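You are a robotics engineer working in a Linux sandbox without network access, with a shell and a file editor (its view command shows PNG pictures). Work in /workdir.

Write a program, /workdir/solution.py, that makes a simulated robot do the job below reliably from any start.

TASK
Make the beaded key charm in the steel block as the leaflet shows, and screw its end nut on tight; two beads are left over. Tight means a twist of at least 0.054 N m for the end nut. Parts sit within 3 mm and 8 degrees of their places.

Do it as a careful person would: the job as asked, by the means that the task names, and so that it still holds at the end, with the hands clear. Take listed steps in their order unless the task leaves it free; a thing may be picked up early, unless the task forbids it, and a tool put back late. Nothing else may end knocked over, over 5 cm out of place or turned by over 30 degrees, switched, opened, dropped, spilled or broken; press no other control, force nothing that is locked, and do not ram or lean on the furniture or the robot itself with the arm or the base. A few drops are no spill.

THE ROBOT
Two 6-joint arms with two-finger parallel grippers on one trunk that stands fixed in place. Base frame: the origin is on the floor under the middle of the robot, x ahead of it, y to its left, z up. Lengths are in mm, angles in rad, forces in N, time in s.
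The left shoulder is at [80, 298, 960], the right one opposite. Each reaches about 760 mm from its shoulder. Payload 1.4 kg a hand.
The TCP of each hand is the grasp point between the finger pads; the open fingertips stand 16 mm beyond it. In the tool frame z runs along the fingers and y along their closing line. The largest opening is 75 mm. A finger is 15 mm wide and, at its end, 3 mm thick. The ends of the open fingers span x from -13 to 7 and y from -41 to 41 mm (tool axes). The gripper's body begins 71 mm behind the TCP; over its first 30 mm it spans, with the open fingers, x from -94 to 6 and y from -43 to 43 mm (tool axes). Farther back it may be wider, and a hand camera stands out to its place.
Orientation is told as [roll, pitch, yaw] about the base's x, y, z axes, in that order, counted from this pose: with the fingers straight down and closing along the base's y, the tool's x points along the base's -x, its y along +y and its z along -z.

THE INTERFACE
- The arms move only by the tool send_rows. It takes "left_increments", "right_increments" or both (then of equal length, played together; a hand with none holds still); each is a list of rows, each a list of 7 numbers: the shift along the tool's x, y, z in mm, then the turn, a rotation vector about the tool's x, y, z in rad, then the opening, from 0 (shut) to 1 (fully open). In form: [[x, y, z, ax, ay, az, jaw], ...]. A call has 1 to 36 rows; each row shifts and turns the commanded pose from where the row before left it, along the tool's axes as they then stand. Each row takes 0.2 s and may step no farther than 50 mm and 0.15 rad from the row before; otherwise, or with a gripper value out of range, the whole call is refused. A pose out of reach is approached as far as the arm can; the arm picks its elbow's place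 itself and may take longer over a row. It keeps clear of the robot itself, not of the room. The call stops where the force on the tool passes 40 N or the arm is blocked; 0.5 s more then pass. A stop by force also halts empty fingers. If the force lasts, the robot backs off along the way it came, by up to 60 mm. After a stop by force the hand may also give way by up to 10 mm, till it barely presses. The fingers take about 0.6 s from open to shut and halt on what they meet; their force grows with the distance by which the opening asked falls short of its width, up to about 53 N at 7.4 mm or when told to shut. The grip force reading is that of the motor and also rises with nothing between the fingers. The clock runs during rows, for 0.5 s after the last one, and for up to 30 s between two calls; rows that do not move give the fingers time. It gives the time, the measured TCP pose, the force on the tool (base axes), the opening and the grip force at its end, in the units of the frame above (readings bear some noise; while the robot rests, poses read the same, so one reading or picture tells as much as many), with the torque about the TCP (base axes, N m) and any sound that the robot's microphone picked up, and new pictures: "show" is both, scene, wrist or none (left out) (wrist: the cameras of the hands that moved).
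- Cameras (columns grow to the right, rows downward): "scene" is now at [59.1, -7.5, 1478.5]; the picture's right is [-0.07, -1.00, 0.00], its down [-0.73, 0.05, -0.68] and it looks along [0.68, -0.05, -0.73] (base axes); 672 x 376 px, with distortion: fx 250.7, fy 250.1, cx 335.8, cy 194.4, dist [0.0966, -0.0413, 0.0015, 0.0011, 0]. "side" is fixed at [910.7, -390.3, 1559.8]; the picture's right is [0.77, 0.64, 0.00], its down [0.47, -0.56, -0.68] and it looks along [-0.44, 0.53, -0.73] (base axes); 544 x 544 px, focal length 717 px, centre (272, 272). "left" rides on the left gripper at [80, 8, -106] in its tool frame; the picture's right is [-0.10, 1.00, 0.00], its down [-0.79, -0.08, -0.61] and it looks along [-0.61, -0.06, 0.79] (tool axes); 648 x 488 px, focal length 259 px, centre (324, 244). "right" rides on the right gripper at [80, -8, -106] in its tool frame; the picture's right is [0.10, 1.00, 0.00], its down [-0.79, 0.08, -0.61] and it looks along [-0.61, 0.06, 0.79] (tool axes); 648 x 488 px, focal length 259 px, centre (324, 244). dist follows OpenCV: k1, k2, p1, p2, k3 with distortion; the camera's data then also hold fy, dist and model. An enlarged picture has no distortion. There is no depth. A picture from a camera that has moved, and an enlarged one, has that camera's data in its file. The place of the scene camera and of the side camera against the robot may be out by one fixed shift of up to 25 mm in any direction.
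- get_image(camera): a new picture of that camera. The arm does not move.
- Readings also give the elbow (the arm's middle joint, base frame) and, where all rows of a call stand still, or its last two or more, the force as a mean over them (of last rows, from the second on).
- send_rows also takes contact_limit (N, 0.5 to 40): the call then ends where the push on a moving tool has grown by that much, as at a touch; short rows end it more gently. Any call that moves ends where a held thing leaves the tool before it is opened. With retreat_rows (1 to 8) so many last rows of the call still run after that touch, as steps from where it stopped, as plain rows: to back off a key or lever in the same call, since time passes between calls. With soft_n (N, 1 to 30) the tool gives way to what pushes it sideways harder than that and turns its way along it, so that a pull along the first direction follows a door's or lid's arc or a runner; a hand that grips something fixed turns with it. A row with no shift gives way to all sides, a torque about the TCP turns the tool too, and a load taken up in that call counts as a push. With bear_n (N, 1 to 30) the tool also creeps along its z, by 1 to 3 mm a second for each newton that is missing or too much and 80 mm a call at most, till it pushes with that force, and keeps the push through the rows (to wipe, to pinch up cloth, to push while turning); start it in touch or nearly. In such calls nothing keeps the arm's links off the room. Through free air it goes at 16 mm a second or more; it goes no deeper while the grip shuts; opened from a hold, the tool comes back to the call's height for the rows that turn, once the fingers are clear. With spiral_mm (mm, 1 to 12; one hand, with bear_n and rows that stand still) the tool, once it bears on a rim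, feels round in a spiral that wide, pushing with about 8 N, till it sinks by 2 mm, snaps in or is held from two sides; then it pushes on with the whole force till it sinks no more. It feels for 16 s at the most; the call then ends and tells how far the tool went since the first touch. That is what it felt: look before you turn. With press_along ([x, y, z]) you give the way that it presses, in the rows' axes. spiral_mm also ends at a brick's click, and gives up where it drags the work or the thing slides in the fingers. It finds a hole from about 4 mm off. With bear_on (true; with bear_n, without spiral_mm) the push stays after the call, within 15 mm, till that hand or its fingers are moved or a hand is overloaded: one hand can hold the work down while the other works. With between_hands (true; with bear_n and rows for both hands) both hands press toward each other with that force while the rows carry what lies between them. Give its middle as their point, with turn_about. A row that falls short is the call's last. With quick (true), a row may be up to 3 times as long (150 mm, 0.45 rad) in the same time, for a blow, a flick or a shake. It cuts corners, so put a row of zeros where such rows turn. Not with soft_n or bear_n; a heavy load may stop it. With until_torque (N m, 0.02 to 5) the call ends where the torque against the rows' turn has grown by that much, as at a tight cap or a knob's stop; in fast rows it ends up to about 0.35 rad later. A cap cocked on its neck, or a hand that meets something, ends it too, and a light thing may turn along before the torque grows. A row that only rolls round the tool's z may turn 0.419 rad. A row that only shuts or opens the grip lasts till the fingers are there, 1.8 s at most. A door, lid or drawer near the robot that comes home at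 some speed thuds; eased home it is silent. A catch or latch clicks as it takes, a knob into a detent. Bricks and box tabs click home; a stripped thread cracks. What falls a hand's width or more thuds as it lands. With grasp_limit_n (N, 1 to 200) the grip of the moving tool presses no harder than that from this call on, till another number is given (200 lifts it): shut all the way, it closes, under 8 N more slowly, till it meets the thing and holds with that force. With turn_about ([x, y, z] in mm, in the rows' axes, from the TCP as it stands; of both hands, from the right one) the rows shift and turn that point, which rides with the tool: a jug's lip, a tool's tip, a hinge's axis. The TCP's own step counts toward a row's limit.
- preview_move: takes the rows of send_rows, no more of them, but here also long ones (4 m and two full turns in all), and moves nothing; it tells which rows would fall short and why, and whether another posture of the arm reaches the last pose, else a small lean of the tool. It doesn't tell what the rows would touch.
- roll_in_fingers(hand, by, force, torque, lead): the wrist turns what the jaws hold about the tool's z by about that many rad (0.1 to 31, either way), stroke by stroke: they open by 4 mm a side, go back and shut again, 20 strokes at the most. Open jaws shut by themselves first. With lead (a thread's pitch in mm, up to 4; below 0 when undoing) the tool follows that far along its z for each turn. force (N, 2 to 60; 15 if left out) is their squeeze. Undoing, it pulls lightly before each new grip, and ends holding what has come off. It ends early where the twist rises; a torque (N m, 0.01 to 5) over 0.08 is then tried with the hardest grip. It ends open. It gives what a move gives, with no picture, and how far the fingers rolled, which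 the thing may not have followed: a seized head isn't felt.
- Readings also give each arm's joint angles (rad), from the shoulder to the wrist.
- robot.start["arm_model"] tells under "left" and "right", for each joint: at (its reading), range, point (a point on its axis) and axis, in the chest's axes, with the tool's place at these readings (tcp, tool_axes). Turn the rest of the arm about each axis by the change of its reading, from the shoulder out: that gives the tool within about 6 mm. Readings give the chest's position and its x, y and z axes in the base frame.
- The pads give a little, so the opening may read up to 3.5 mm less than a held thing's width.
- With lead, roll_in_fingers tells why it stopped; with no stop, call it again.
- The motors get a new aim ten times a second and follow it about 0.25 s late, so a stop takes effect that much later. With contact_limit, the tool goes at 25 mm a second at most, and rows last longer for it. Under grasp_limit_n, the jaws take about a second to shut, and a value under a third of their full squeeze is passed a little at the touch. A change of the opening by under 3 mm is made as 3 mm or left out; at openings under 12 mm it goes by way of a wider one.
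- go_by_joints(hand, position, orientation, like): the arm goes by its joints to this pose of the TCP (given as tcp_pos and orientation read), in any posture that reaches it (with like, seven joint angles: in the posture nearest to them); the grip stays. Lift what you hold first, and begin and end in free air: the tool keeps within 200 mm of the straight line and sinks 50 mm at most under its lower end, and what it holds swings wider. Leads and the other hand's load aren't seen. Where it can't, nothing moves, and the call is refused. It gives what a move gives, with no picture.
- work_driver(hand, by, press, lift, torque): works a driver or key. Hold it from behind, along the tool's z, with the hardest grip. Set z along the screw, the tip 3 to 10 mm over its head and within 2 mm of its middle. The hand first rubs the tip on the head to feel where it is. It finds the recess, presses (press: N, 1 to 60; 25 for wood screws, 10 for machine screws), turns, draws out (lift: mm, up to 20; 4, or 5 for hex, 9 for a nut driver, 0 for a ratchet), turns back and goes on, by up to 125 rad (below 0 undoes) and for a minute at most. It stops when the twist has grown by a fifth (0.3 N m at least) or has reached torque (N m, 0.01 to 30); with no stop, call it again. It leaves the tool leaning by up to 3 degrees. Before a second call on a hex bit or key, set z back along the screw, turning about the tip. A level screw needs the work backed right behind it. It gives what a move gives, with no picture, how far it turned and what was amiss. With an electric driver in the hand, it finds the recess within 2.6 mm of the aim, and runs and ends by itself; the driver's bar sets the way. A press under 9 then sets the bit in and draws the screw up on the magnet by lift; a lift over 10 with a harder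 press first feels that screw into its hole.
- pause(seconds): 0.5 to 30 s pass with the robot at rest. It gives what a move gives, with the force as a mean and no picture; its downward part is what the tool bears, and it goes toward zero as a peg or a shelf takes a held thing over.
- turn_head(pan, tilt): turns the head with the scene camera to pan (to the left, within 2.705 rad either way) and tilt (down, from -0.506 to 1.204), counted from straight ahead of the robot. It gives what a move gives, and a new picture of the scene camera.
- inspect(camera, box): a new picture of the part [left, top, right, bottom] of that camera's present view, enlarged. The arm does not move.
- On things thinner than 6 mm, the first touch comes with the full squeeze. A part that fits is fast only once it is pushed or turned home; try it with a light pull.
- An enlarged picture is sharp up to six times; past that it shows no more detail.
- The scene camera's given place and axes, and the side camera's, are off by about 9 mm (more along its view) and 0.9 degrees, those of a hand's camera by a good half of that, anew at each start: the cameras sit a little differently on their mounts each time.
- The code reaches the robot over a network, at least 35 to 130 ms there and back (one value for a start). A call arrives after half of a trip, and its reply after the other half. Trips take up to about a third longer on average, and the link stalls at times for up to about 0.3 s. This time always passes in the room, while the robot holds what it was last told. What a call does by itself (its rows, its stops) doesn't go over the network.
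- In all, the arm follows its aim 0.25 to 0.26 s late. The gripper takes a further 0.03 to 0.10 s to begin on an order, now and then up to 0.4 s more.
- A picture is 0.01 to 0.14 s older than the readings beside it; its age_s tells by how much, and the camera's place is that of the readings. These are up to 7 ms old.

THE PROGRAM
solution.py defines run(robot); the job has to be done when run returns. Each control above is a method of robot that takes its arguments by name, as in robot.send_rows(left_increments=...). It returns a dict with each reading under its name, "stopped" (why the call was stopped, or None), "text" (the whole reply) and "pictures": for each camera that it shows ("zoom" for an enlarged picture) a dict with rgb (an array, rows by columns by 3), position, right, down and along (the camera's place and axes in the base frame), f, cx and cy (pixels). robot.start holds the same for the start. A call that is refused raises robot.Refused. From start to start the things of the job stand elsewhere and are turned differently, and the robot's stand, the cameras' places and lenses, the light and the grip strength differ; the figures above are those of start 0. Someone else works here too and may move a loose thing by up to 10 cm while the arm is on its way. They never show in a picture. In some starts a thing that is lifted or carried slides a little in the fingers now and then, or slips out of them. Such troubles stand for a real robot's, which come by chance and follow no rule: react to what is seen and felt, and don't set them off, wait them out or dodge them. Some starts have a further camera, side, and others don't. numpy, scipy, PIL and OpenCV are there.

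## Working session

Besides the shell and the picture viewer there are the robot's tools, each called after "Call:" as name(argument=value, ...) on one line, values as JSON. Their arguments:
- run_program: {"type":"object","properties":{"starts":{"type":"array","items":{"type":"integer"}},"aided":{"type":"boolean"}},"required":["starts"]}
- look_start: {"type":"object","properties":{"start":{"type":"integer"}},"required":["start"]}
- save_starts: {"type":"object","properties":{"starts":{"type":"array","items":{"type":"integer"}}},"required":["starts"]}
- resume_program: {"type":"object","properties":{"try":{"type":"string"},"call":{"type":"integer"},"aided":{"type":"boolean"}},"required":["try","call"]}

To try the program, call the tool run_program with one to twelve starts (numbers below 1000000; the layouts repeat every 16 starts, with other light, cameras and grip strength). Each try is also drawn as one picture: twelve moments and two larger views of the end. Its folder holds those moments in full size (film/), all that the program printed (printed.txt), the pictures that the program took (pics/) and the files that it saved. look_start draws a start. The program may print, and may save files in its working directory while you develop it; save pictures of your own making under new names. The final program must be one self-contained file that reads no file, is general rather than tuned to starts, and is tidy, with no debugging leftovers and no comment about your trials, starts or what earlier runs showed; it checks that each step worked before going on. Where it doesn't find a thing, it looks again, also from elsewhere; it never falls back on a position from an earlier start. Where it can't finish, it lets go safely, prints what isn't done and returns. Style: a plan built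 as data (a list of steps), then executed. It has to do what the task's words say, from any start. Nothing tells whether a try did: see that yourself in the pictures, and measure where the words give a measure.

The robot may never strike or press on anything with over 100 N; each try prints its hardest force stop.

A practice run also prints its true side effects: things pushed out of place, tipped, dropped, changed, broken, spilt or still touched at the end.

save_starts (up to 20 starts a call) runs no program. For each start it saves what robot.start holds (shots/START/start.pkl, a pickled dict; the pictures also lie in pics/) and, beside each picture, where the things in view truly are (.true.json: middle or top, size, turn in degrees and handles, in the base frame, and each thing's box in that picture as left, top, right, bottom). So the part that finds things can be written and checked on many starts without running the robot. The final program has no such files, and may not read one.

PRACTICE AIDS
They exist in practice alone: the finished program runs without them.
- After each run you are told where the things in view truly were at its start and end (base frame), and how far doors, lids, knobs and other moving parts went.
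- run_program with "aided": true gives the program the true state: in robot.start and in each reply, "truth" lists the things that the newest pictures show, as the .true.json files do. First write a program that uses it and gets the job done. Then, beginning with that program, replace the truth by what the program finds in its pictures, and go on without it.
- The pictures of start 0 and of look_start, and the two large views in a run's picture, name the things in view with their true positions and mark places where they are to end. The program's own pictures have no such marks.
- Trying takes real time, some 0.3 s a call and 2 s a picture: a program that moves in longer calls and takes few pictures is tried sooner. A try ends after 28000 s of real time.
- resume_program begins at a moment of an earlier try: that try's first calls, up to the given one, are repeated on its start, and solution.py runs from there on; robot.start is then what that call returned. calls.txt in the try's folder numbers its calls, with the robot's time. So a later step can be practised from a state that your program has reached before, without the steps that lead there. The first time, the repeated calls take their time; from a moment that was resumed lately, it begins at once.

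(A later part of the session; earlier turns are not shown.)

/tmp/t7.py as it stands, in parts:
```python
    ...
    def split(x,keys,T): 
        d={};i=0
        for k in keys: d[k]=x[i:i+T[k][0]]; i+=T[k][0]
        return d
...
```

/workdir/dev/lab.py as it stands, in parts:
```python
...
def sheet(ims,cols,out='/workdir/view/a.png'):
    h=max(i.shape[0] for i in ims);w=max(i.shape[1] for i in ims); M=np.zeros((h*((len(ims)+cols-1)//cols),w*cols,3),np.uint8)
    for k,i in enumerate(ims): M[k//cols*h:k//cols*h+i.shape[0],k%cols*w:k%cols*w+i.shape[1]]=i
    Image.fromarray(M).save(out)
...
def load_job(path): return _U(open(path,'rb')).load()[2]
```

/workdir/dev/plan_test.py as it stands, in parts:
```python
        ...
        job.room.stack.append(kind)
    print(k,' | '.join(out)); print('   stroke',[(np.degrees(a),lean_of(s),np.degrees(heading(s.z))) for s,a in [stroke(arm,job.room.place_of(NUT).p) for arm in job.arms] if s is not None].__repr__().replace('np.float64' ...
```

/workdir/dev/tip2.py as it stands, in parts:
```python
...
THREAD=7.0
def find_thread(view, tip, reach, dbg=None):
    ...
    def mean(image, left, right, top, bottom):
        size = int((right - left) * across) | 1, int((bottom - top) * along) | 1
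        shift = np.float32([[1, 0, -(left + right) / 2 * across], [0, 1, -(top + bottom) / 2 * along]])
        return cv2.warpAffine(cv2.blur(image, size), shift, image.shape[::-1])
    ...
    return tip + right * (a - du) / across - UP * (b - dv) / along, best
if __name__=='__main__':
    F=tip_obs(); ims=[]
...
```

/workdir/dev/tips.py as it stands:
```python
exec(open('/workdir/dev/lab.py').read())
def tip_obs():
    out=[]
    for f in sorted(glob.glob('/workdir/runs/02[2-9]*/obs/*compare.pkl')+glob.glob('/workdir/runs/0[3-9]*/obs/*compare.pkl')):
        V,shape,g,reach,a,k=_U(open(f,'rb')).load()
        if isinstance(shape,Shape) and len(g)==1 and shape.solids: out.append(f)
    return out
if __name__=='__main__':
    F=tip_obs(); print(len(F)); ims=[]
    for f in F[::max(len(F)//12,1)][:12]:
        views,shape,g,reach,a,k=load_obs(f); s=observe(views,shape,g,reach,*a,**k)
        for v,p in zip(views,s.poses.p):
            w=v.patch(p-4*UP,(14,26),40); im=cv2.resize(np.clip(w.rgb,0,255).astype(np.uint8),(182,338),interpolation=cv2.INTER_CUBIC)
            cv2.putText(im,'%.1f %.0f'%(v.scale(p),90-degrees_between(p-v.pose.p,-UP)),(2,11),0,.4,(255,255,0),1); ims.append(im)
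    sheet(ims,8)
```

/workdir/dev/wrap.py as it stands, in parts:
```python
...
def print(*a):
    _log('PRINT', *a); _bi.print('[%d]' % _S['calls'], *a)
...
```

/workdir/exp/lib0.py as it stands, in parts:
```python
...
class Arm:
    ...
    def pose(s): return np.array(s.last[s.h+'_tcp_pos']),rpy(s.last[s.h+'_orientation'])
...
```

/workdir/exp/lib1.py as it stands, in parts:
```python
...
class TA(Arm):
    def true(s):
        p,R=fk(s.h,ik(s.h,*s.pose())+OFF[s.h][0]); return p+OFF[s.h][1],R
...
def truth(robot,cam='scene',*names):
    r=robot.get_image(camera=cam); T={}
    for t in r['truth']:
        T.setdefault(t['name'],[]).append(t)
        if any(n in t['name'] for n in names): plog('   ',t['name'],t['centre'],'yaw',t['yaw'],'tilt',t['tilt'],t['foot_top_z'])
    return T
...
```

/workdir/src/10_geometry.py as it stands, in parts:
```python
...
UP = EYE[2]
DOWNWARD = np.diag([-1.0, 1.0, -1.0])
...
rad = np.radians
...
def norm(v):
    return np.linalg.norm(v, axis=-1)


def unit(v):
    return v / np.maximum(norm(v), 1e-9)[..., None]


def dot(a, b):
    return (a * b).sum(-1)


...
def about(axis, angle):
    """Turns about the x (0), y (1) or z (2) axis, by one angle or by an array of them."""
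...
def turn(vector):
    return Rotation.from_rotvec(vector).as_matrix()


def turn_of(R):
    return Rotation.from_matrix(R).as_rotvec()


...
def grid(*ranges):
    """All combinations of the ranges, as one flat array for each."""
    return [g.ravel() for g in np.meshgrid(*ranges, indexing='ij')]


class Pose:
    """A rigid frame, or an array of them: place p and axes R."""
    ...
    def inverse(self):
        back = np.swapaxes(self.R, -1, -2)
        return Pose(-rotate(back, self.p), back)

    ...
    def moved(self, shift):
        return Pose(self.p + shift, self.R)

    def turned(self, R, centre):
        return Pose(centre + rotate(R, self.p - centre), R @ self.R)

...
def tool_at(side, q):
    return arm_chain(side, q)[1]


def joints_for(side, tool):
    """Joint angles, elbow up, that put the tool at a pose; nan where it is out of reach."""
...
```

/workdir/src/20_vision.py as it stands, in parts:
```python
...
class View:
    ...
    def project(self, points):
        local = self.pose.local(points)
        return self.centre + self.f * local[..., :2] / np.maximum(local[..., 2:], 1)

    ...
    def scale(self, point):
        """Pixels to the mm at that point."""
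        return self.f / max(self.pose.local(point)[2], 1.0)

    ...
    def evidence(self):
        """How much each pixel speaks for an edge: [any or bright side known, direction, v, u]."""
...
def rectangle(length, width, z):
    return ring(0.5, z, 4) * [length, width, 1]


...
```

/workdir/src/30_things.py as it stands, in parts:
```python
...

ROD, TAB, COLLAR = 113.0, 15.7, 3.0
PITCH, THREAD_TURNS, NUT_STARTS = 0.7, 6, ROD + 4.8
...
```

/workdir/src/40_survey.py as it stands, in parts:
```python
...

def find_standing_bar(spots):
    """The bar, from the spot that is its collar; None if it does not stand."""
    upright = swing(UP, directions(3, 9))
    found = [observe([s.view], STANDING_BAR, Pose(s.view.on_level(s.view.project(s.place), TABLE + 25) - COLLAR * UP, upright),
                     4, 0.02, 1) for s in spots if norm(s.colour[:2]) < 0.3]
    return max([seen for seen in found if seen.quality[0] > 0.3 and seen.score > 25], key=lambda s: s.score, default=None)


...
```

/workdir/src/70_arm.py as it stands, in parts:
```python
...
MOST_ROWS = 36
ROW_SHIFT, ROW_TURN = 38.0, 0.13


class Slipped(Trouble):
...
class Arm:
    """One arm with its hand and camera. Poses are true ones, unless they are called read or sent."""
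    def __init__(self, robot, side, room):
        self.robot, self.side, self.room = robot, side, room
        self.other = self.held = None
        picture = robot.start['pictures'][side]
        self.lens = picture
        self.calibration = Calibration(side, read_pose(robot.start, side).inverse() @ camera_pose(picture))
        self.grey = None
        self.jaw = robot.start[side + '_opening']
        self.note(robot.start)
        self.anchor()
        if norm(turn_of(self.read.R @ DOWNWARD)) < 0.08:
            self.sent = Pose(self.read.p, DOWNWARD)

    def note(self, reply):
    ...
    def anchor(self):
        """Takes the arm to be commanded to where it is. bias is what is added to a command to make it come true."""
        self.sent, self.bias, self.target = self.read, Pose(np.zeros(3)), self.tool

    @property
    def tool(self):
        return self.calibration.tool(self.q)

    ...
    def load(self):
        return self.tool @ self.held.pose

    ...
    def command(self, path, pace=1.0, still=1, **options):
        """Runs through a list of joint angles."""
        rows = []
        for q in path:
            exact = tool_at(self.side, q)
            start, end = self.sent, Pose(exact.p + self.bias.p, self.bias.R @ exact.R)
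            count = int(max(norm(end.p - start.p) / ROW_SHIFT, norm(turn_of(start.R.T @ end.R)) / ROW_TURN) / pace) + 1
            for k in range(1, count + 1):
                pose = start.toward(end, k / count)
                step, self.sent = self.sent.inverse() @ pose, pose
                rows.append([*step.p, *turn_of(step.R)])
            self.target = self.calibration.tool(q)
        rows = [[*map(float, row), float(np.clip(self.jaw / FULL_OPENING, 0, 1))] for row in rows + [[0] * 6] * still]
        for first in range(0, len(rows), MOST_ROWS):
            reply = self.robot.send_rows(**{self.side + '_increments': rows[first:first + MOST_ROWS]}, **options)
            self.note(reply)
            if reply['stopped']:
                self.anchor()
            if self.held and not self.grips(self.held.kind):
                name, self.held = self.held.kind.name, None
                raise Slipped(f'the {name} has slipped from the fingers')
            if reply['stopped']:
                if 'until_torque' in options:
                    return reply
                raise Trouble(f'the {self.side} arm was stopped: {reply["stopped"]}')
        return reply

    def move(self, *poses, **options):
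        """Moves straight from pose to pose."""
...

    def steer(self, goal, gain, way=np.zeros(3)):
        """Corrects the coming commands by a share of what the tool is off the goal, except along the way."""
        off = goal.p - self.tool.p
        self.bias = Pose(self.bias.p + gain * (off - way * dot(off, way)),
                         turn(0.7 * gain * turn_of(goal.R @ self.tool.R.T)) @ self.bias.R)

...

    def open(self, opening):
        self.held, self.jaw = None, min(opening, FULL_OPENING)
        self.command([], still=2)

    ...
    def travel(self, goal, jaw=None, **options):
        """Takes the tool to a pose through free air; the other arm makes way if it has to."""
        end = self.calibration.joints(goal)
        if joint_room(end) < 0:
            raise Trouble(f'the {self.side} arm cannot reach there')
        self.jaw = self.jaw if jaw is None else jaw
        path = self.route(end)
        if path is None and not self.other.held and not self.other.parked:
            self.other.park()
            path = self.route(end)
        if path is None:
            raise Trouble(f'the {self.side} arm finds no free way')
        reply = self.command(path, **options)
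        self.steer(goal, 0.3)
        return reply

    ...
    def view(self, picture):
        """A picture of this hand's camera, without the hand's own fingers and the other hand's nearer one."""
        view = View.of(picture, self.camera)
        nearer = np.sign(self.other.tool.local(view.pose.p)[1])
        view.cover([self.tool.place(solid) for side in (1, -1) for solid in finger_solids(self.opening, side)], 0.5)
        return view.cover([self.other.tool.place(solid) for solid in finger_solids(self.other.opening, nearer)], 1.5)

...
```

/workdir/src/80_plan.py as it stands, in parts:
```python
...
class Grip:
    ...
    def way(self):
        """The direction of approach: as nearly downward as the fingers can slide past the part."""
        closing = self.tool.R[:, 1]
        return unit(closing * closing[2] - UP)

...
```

View /workdir/view/a.png

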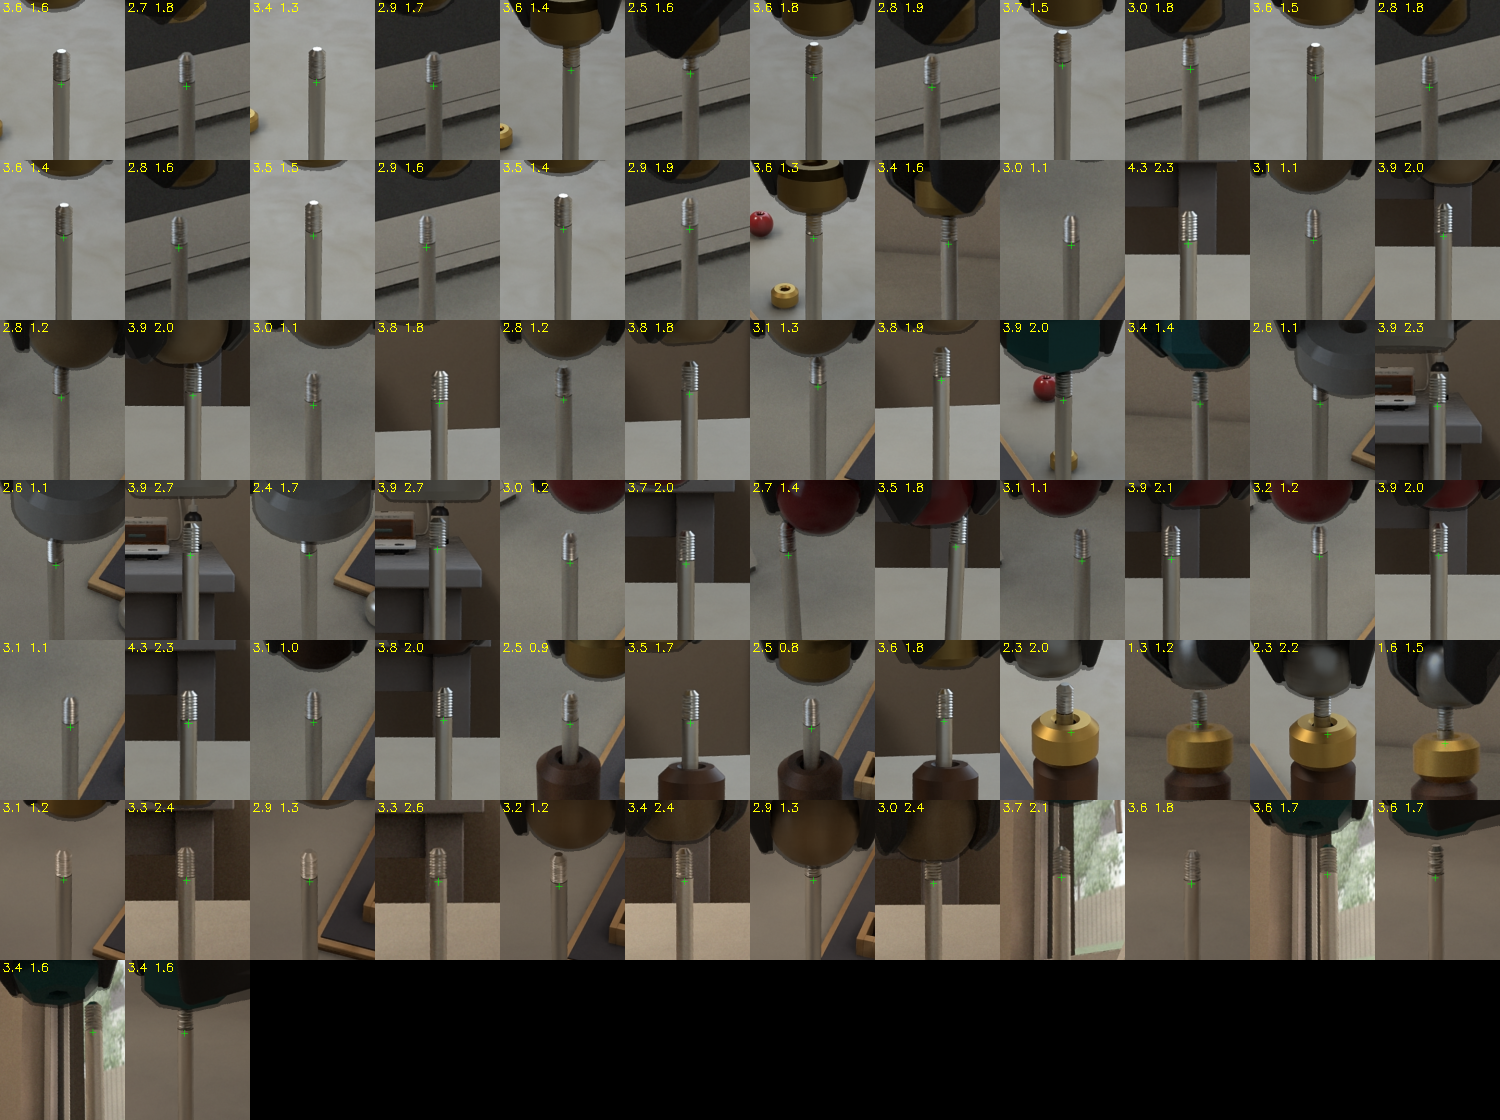

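```bash
cd /workdir; cat > dev/play.py <<'E'
exec(open('/workdir/dev/lab.py').read())
def moves(run):
    out=[]; f=open('/workdir/runs/%s/moves.pkl'%run,'rb')
    while True:
        try: out.append(pickle.load(f))
        except EOFError: return out
if __name__=='__main__':
    import matplotlib; matplotlib.use('Agg'); import matplotlib.pyplot as plt
    fig,ax=plt.subplots(3,6,figsize=(18,9))
    for r,run in enumerate(['025_start12','025_start2','025_start3']):
        M=moves(run); print(run,len(M))
        for side,c in (('left','r'),('right','b')):
            S=[m for m in M if m[0]==side]
            for a,b in zip(S,S[1:]):
                if not b[6] or 'creep' in b[1] and False: continue
                prev=a[4] if len(b[3])<3 else b[3][-3]+(b[4]-b[3][-1])
                d=b[4]-prev; lag=b[4]-b[5]
                for j in range(6): ax[r,j].plot(np.sign(d[j])*np.log1p(abs(d[j])*200),lag[j]*1000,c+('x' if 'creep' in b[1] else '.'),ms=4)
        for j in range(6): ax[r,j].set_ylim(-25,25); ax[r,j].grid()
    plt.tight_layout(); plt.savefig('/workdir/view/a.png',dpi=80)
E
python dev/play.py
```

```text
Traceback (most recent call last):
  File "/workdir/dev/play.py", line 8, in <module>
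    import matplotlib; matplotlib.use('Agg'); import matplotlib.pyplot as plt
    ^^^^^^^^^^^^^^^^^
ModuleNotFoundError: No module named 'matplotlib'
```

View /workdir/view/a.png

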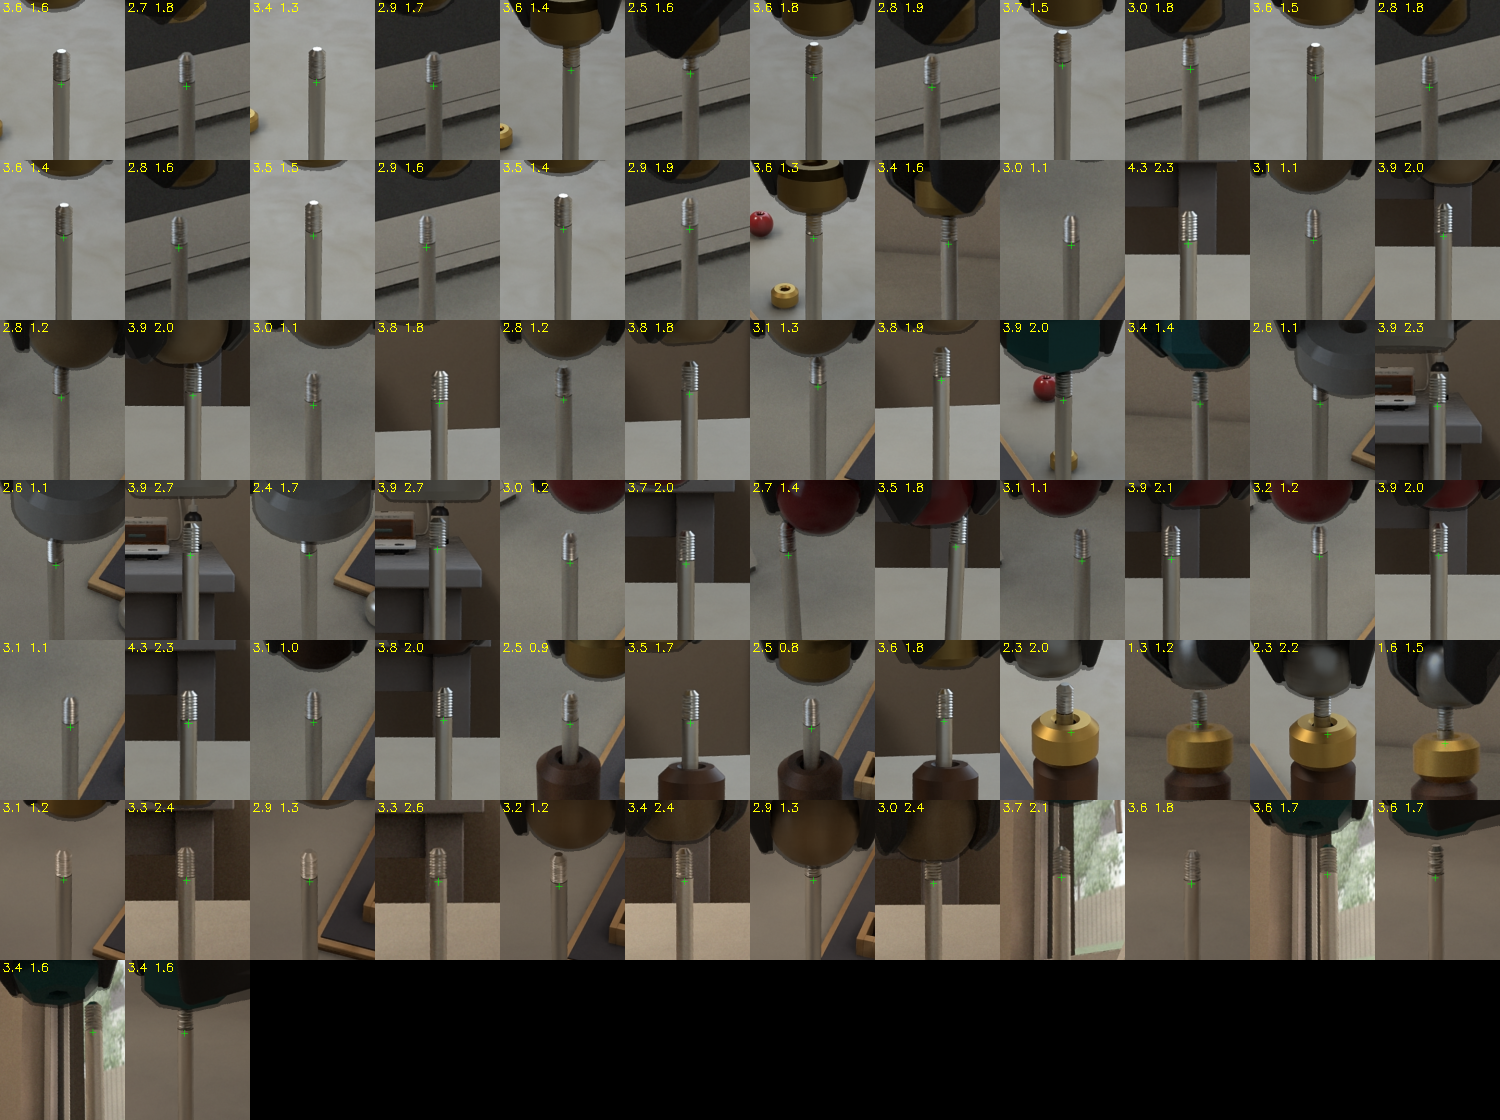

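```bash
cd /workdir; cat > dev/play.py <<'E'
exec(open('/workdir/dev/lab.py').read())
def moves(run):
    out=[]; f=open('/workdir/runs/%s/moves.pkl'%run,'rb')
    while True:
        try: out.append(pickle.load(f))
        except EOFError: return out
def panel(pts,xr,yr,label='',size=230):
    im=np.full((size,size,3),255,np.uint8); f=lambda x,y:(int((x/xr+1)*size/2),int((1-y/yr)*size/2))
    for y in np.arange(-yr,yr,5): cv2.line(im,f(-xr,y),f(xr,y),(120,)*3 if y==0 else (220,)*3)
    cv2.line(im,f(0,-yr),f(0,yr),(120,)*3); cv2.rectangle(im,(0,0),(size-1,size-1),0)
    for x,y,c in pts: cv2.circle(im,f(x,y),2,c,-1)
    cv2.putText(im,label,(3,12),0,.4,0); return im
if __name__=='__main__':
    ims=[]
    for r,run in enumerate(['025_start12','025_start2','025_start3']):
        M=moves(run); print(run,len(M)); P=[[] for j in range(6)]
        for side,c in (('left',(255,0,0)),('right',(0,0,255))):
            S=[m for m in M if m[0]==side]
            for a,b in zip(S,S[1:]):
                if not b[6] : continue
                prev=a[4] if len(b[3])<3 else b[3][-3]+(b[4]-b[3][-1])
                d=b[4]-prev; lag=b[4]-b[5]
                for j in range(6): P[j].append((np.sign(d[j])*np.log1p(abs(d[j])*200),lag[j]*1000,c))
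        ims+=[panel(P[j],4.5,25,'%s j%d'%(run,j)) for j in range(6)]
    sheet(ims,6)
E
python dev/play.py
```

```text
025_start12 125
025_start2 31
025_start3 30
```

View /workdir/view/a.png

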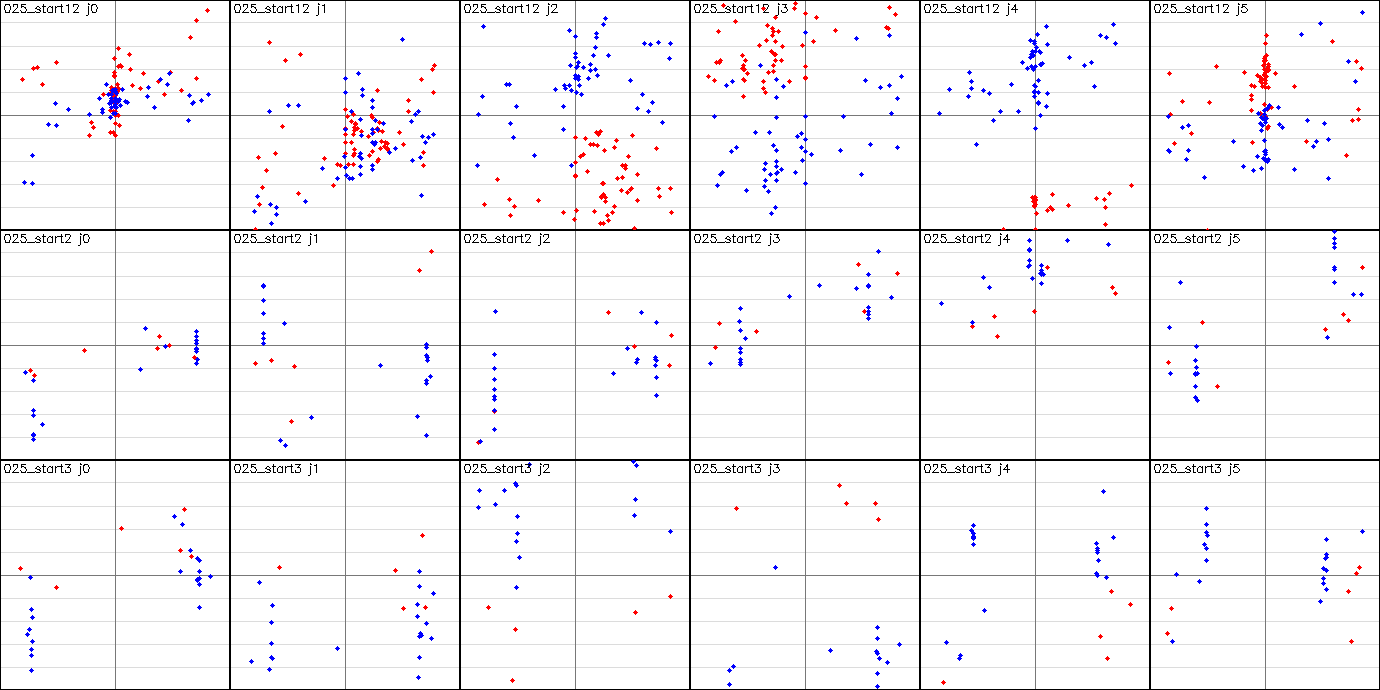

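```bash
cd /workdir; cat > dev/play2.py <<'E'
exec(open('/workdir/dev/play.py').read().split("if __name__")[0])
from scipy.optimize import least_squares
for run in ['025_start12','025_start2','025_start3']:
    M=moves(run); job=load_job('/workdir/runs/%s/cp_0.pkl'%run)
    for arm in job.arms:
        side=arm.side; S=[m for m in M if m[0]==side]
        n=next((k for k,m in enumerate(S) if not m[6]),len(S)); S=S[:n]
        C=np.array([m[4] for m in S]); Q=np.array([m[5] for m in S]); sent=tool_at(side,C)
        def model(x):
            E=Pose(x[:3]).turned(turn(x[3:6]),arm.read.p); c=joints_for(side,E@sent); dc=c-C
            q=S[0][2].copy(); out=[]
            for m,cc,d in zip(S,c,dc):
                path=m[3]+(cc-m[3][-1]) if len(m[3]) else cc[None]
                for p in path: q=np.clip(q,p-x[6:12],p+x[6:12])
                out.append(q); q=m[5]
            return np.array(out)
        free=np.array([not any(n in ('creep','close','open') for n in m[1]) for m in S])
        def res(x):
            a,b=tool_at(side,model(x)),tool_at(side,Q)
            return np.r_[np.c_[a.p-b.p,200*turn_of(a.R@np.swapaxes(b.R,1,2))][free].ravel()]
        x0=np.r_[np.zeros(6),np.full(6,.005)]
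        r=least_squares(res,x0,x_scale=np.r_[1,1,1,[.005]*9],loss='soft_l1'); x=r.x
        print(run,side,len(S),'E',x[:3],x[3:6]*1000,'start rot',turn_of(arm.read.R@DOWNWARD)*1000,'b',x[6:]*1000,'\n    rms',res(x).reshape(-1,6).std(0),'before',res(x0*0).reshape(-1,6).std(0))
E
python dev/play2.py
```

```text
025_start12 left 67 E [-0.11 -0.92  0.36] [27.01 -3.3  -3.06] start rot [26.   -4.03 -1.95] b [2.58 5.78 3.17 4.06 4.65 3.  ] 
    rms [1.12 0.76 0.88 0.64 0.7  0.57] before [1.44 1.82 3.59 0.98 1.05 0.89]
025_start12 right 58 E [ 0.34 -0.03  0.6 ] [-13.75   0.21  -3.67] start rot [-14.     0.02  -3.  ] b [2.03 5.99 3.43 3.75 4.19 4.1 ] 
    rms [0.91 0.63 0.91 0.64 0.66 0.5 ] before [1.13 1.57 2.79 0.87 1.06 0.92]
025_start2 left 8 E [-0.67 -0.06 -0.7 ] [-8.17  2.74 -1.25] start rot [-7.  0.  0.] b [1.83 7.61 7.27 3.69 4.71 4.48] 
    rms [0.92 0.44 0.77 0.68 0.59 0.44] before [1.75 1.73 1.54 1.2  0.64 0.94]
025_start2 right 23 E [ 0.   -0.33  0.74] [-20.8    4.2   -1.71] start rot [-19.     4.02  -1.96] b [1.24 4.74 2.48 4.83 1.11 2.71] 
    rms [1.16 1.06 1.24 0.63 0.64 0.54] before [1.64 1.75 3.36 0.75 1.   0.72]
025_start3 left 7 E [ 0.04 -0.41 -0.5 ] [19.91 -0.64  2.6 ] start rot [21.   -1.98  2.02] b [1.12 8.22 6.15 3.2  5.2  3.5 ] 
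    rms [0.82 0.71 0.96 0.48 0.53 0.45] before [1.12 1.27 2.92 0.66 1.21 0.86]
025_start3 right 23 E [-0.76  0.16  0.73] [-4.13 18.97  2.73] start rot [-5.03 16.99  3.04] b [1.38 3.25 3.3  4.9  4.5  2.72] 
    rms [1.54 1.14 1.09 0.67 0.6  0.41] before [3.43 1.28 2.07 0.76 1.31 0.91]
```

```bash
cd /workdir; cat > dev/play3.py <<'E'
exec(open('/workdir/dev/play.py').read().split("if __name__")[0])
B=np.array([2,5.8,3.3,4,4.4,3.3])/1000
run='025_start12'
M=moves(run); job=load_job('/workdir/runs/%s/cp_0.pkl'%run)
for arm in job.arms:
    side=arm.side; S=[m for m in M if m[0]==side]
    n=next((k for k,m in enumerate(S) if not m[6]),len(S)); S=S[:n]
    E=arm.read@arm.sent.inverse()
    C=np.array([m[4] for m in S]); Q=np.array([m[5] for m in S]); c=joints_for(side,E@tool_at(side,C))
    R=[]
    for m,cc in zip(S,c):
        q=m[2]; path=m[3]+(cc-m[3][-1]) if len(m[3]) else cc[None]
        for p in path: q=np.clip(q,p-B,p+B)
        a,b=tool_at(side,q),tool_at(side,m[5]); R.append(b.p-a.p)
        if side=='left' and len(R)>22: print('%-9s'%[n for n in m[1] if n!='move'][0],np.round(b.p-a.p,1),np.round((cc-m[5])*1000).astype(int),np.round((m[5]-m[2])*1000).astype(int))
    R=np.array(R); R=R[norm(R)<4]; print(side,R.mean(0),R.std(0),[[np.corrcoef(R[k:,i],R[:-k,i])[0,1].round(2) for i in range(3)] for k in (1,2,3)].__repr__().replace('np.float64',''))
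E
python dev/play3.py
```

```text
creep     [-0.4 -0.  -0.1] [ 2  5  5 -8  4 -4] [  0   5   8 -13   0   0]
creep     [-0.   0.2  0.5] [  1   5   8 -10   4  -3] [  2   3   7 -10   0  -2]
creep     [-1.4  1.1 -1.5] [ 1  8 -6 -2  5 -2] [  1  -1  24 -20   0  -1]
creep     [-0.6 -0.1  1.1] [  2   7   7 -11   5  -2] [-1  5 -3 -4  0  0]
creep     [-1.3  0.6 -1.2] [ 2  7 -2 -4  4 -3] [  0   2  17 -18   1   0]
creep     [-0.9  0.5  0.1] [ 2  7  3 -9  4 -1] [  1  15  31 -46  -1  -3]
creep     [-1.3  0.5 -0.2] [ 2  8  1 -7  4 -1] [  1  17  35 -52   0  -1]
creep     [-0.9 -0.   0.4] [  3   7   5 -10   3  -4] [  0  21  25 -46   1   2]
creep     [-1.1  0.2 -0.3] [ 3  6  3 -9  1 -2] [  1  23  26 -48   1  -2]
creep     [-1.9  0.2 -0.3] [ 3  8 -1 -7  1 -2] [  1  20  24 -44   0   0]
open      [-0.5 -0.2  1.2] [ 3  9 -1 -8  2 -2] [0 0 0 1 0 0]
release   [ 1.3 -0.9  1.3] [ 2 -8 11  0 -2 -2] [  27 -123   13  114   -7  -26]
travel    [-1.1 -1.7 -1.7] [ 7 -6 -4  4  4  1] [ 169 -183  397  -73  548 1293]
travel    [-0.2 -0.1 -0.1] [-3  6 -3  3  7  4] [ -14  125 -205  295  250  730]
travel    [ 1.  -0.6 -0.7] [-1  2  7 -2  5  7] [  -7  111   29 -110    6   58]
settle    [ 0.2 -0.8  0.4] [ 1 -2  7 -4  0 -3] [-10   1   7   5   5  21]
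creep     [ 0.3 -0.7 -0.7] [ 3  3  5 -3 -2 -3] [ -1   8   8 -22   0  -3]
creep     [-0.7 -0.  -0.7] [ 2  4  4 -6 -1 -1] [  3  13   4 -14  -3  -4]
creep     [-0.4  0.6  0.5] [  0   6   5 -10  -3  -4] [  1  13   2 -15   0   2]
creep     [-1.2  0.   0.7] [ 1  9  1 -8 -4 -3] [ -1   5   5 -11   0  -1]
close     [-0.7  1.   1.3] [ 0 11 -3 -4 -7  5] [ 0 -2  4 -4  3 -9]
pick_up   [-1.   0.2  1.3] [-1 -1 -6  1 -7  4] [ -2 -93 -42 148   0   5]
travel    [-0.5 -0.4 -0.5] [ -2   2   8 -10  -1  -1] [ -161    36  -488    76  -875 -2200]
line_up   [-0.2  0.6 -0.6] [ 2  5  3 -5 -6 -2] [  2  12  20 -28   0  -1]
settle    [-0.1 -0.8 -0.9] [  5   2   3  -4 -10  -5] [ 0  4 -3  1  0  0]
settle    [-1.3 -1.6 -0.3] [  9   2   3  -5 -14  -9] [0 0 0 0 0 0]
line_up   [-0.1 -1.2 -0. ] [ 4 -3  1  1 -6 -9] [ 14  -1  15 -17 -25   0]
settle    [-1.2 -1.3 -1.5] [ 6 -4 -3  4 -6 -3] [  0  -1   7  -5   0 -10]
settle    [-0.9 -1.5 -0.1] [ 6 -4 -3  3 -6 -4] [ 1 -1  2 -1  1  1]
creep     [-0.8 -1.7 -0.8] [ 6 -4  1 -1 -6 -7] [ 1  1  8 -8  0 -1]
creep     [-1.5 -2.5 -0.7] [ 8 -3  4 -5 -5 -4] [-2  2  7 -9 -1 -3]
creep     [-1.3 -0.6 -1.6] [ 4 -1 -2 -2 -5 -4] [  4   0  16 -16   0   0]
creep     [-0.8 -0.7 -0.7] [ 5  0  3 -6 -7 -3] [ 0  1  3 -7  1 -1]
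creep     [-1.4 -0.9 -1.1] [ 6  2  0 -4 -7 -4] [-1  0  9 -9  0  1]
creep     [-0.3 -0.3  0.3] [ 3  7  3 -5 -5 -2] [  3   9  35 -51  -2  -2]
creep     [-0.7 -0.1  0.4] [  3   5   8 -13  -6  -2] [  0  18  28 -42   1   0]
creep     [-0.7 -0.4 -0.4] [ 4  5  4 -6 -6 -3] [  0  19  34 -56   0   1]
creep     [-1.5 -0.2 -1.2] [ 4  6  0 -5 -7 -3] [ -1  22  29 -48   1   0]
creep     [-0.2 -0.2  0.1] [ 3  6  5 -7 -6 -1] [  1  10   5 -18   0  -2]
creep     [-0.6  0.1 -0.6] [ 3  5  4 -7 -8 -2] [ 0  3  3 -4  1  1]
open      [-0.6 -0.6 -0.1] [ 4  5  2 -4 -7 -2] [-1 -1  2 -3 -1  0]
release   [-0.9 -1.4 -2.1] [ 7 -6 -6 16 -9 -9] [  33 -114   12  115  -11  -29]
park      [-0.6 -1.8 -0.5] [ 9  0 -4  5  2  3] [ 934 -720  343  764  389  159]
travel    [ 0.1 -2.5 -0. ] [  5   3   7  -2 -12 -11] [ -814   317   129 -1192  -597    27]
park      [-0.9  1.5  1.7] [-4 -4  2  0  3  3] [ 828 -315 -133 1198  596  -30]
left [-0.65 -0.6  -0.09] [0.69 0.9  0.88] [[(0.1), (0.46), (-0.03)], [(-0.04), (0.4), (0.18)], [(0.04), (0.38), (-0.16)]]
right [ 0.18 -0.28  0.53] [0.89 0.64 1.08] [[(0.36), (0.1), (0.2)], [(0.4), (-0.16), (-0.2)], [(0.42), (0.02), (-0.13)]]
```

```bash
cd /workdir
python - <<'E'
import re
p='/workdir/src/70_arm.py'; s=open(p).read()
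s=s.replace('''ROW_SHIFT, ROW_TURN = 38.0, 0.13
''','''ROW_SHIFT, ROW_TURN = 38.0, 0.13
JOINT_LAG = np.array([2.0, 5.8, 3.3, 4.0, 4.4, 3.3]) / 1000
''')
s=s.replace('''        self.anchor()
        if norm(turn_of(self.read.R @ DOWNWARD)) < 0.08:
            self.sent = Pose(self.read.p, DOWNWARD)
''','''        self.anchor()
''')
s=s.replace('''        """Takes the arm to be commanded to where it is. bias is what is added to a command to make it come true."""
        self.sent, self.bias, self.target = self.read, Pose(np.zeros(3)), self.tool
''','''        """Takes the arm to be commanded to where it is."""
        self.sent, self.target = self.read, self.tool
''')
s=s.replace('''        """Runs through a list of joint angles."""
        rows = []
        for q in path:
            exact = tool_at(self.side, q)
            start, end = self.sent, Pose(exact.p + self.bias.p, self.bias.R @ exact.R)
''','''        """Runs through a list of joint angles, leading each joint by as much as friction holds it back."""
        rows = []
        for before, q in zip([self.q, *path], path):
            start, end = self.sent, tool_at(self.side, q + JOINT_LAG * np.clip((q - before) / 0.003, -1, 1))
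''')
a=s.index('    def steer('); b=s.index('    def open(')
s=s[:a]+'''    def steer(self, way=np.zeros(3)):
        """Makes up, in the coming commands, for a share of the tool's present lag, except along the way."""
        lag = self.target.p - self.tool.p
        self.sent = Pose(self.sent.p - 0.3 * (lag - way * dot(lag, way)),
                         turn(0.3 * turn_of(self.tool.R @ self.target.R.T)) @ self.sent.R)

    def settle(self, goal, within):
        """Moves straight to a pose in free air, and again if the tool comes to rest too far from it."""
        for _ in range(4):
            self.move(goal, still=0)
            self.steer()
            if norm(goal.p - self.tool.p) < within and norm(turn_of(goal.R @ self.tool.R.T)) < 0.015:
                break

    def creep(self, goal, way, step, guided=0.0, press=4.0):
        """Goes along the way to the goal in short steps, steered by the readings but for the last guided mm.

        Gives the distance that is left, if something holds the tool back by press mm.
        """
        for _ in range(40):
            left, lag = dot(goal.p - self.tool.p, way), dot(self.target.p - self.tool.p, way)
            if left < 0.8 or lag > press:
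                break
            self.move(goal.moved(way * (lag - left + min(step, left))), still=0)
            if dot(goal.p - self.tool.p, way) > guided:
                self.steer(way)
        return left

    def circle(self, radius, twist):
        """Rubs the held part round its place in two circles, turning it to and fro by twist degrees."""
        middle, angles = self.target, np.linspace(0, 4 * np.pi, 17)
        turned = middle.turned(about(2, rad(twist) * np.sin(1.5 * angles)), self.load.p)
        self.move(*turned.moved(radius * about(2, angles)[..., 0]), middle)

'''+s[b:]
s=s.replace("        self.steer(goal, 0.3)\n","        self.steer()\n")
open(p,'w').write(s)

p='/workdir/src/30_things.py'; s=open(p).read()
s=s.replace("ROD, TAB, COLLAR = 113.0, 15.7, 3.0","ROD, TAB, COLLAR, THREAD = 113.0, 15.7, 3.0, 7.0")
open(p,'w').write(s)

p='/workdir/src/40_survey.py'; s=open(p).read()
s=s.replace('''def find_standing_bar(spots):''','''def find_thread(view, tip, reach):
    """The rod's tip within reach mm of a guess, from the ribs of its thread over the smooth shaft; None if not seen."""
    sight = unit(tip - view.pose.p)
    right = unit(np.cross(sight, UP))
    base = tip - THREAD * UP + 2 * np.cross(right, UP)
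    patch = view.patch(base, (2 * reach + 10, 2 * reach + 44), 8, np.stack([right, np.cross(sight, right), sight], 1))
    across = patch.scale(base)
    along = across * norm(sight[:2])
    grey = cv2.GaussianBlur(np.log(patch.rgb.mean(-1) + 25), (0, 0), 0.2 * across, sigmaY=0.5)
    ribs = np.abs(grey - cv2.GaussianBlur(grey, (1, 0), 0, sigmaY=0.3 * along))
    ribs = np.log(np.clip(cv2.GaussianBlur(ribs, (1, 0), 0, sigmaY=0.2 * along) / 0.004, 1, 10))
    ribs[cv2.erode(patch.free, np.ones((9, 5))) == 0] = 0.8

    def mean(image, middle, width, top, bottom):
        shift = np.float32([[1, 0, -middle * across], [0, 1, -(top + bottom) / 2 * along]])
        return cv2.warpAffine(cv2.blur(image, (int(width * across) | 1, int((bottom - top) * along) | 1)), shift, image.shape[::-1])

    score = (mean(ribs, 0, 3.6, -5.5, 0) - mean(ribs, 0, 3, 0, 8) + (mean(ribs, 0, 3.6, -1.5, 0) - mean(ribs, 0, 3, 0, 1.5)) / 2
             + sum(1.5 * mean(patch.evidence[0, 0], side, 0.6, 0, 14) for side in (-2, 2)))
    (u, v), du, dv = np.round(patch.project(base)).astype(int), int(reach * across), int(reach * along)
    _, best, _, where = cv2.minMaxLoc(score[v - dv:v + dv + 1, u - du:u + du + 1])
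    return tip + right * (where[0] - du) / across - UP * (where[1] - dv) / along if best > 1.6 else None


def find_standing_bar(spots):''')
open(p,'w').write(s)
E
python - <<'E'
import pickle
T=pickle.load(open('/workdir/dev/truth.pkl','rb'))
for k in range(16):
    t={x['name']:x for x in T[k]}
    print(k,[(n,t[n]['yaw'],t[n]['tilt']) for n in t if 'bar' in n and 'bead' not in n or 'stand' in n or 'rest' in n])
print([x['name'] for x in T[0]])
E
```

```text
0 [('charm bar', -90.0, 3), ('bar board', -90.0, 0)]
1 [('charm bar', -95.0, 3)]
2 [('charm bar', -93.0, 3), ('bar board', -93.0, 0)]
3 [('charm bar', -90.0, 3), ('bar board', -90.0, 0)]
4 [('charm bar', -90.0, 3), ('bar board', -90.0, 0)]
5 [('charm bar', -90.0, 3), ('bar board', -90.0, 0)]
6 [('charm bar', -88.0, 3), ('bar board', -88.0, 0)]
7 [('charm bar', -90.0, 3), ('bar board', -90.0, 0)]
8 [('charm bar', -90.0, 3), ('bar board', -90.0, 0)]
9 [('charm bar', -90.0, 3), ('bar board', -90.0, 0)]
10 [('charm bar', -90.0, 3), ('bar board', -90.0, 0)]
11 [('charm bar', -90.0, 3)]
12 [('charm bar', -90.0, 3), ('bar board', -90.0, 0)]
13 [('charm bar', -90.0, 3), ('bar board', -90.0, 0)]
14 [('charm bar', -95.0, 3)]
15 [('charm bar', -92.0, 3), ('bar board', -92.0, 0)]
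['charm bar', 'brass spacer bead', 'round birch bead', 'teal faceted bead', 'white disc bead', 'round red bead', 'walnut barrel bead', 'brass spacer bead', 'end nut', 'bead board', 'round blue bead', 'slotted steel block', 'yellow faceted bead', 'bar board']
```

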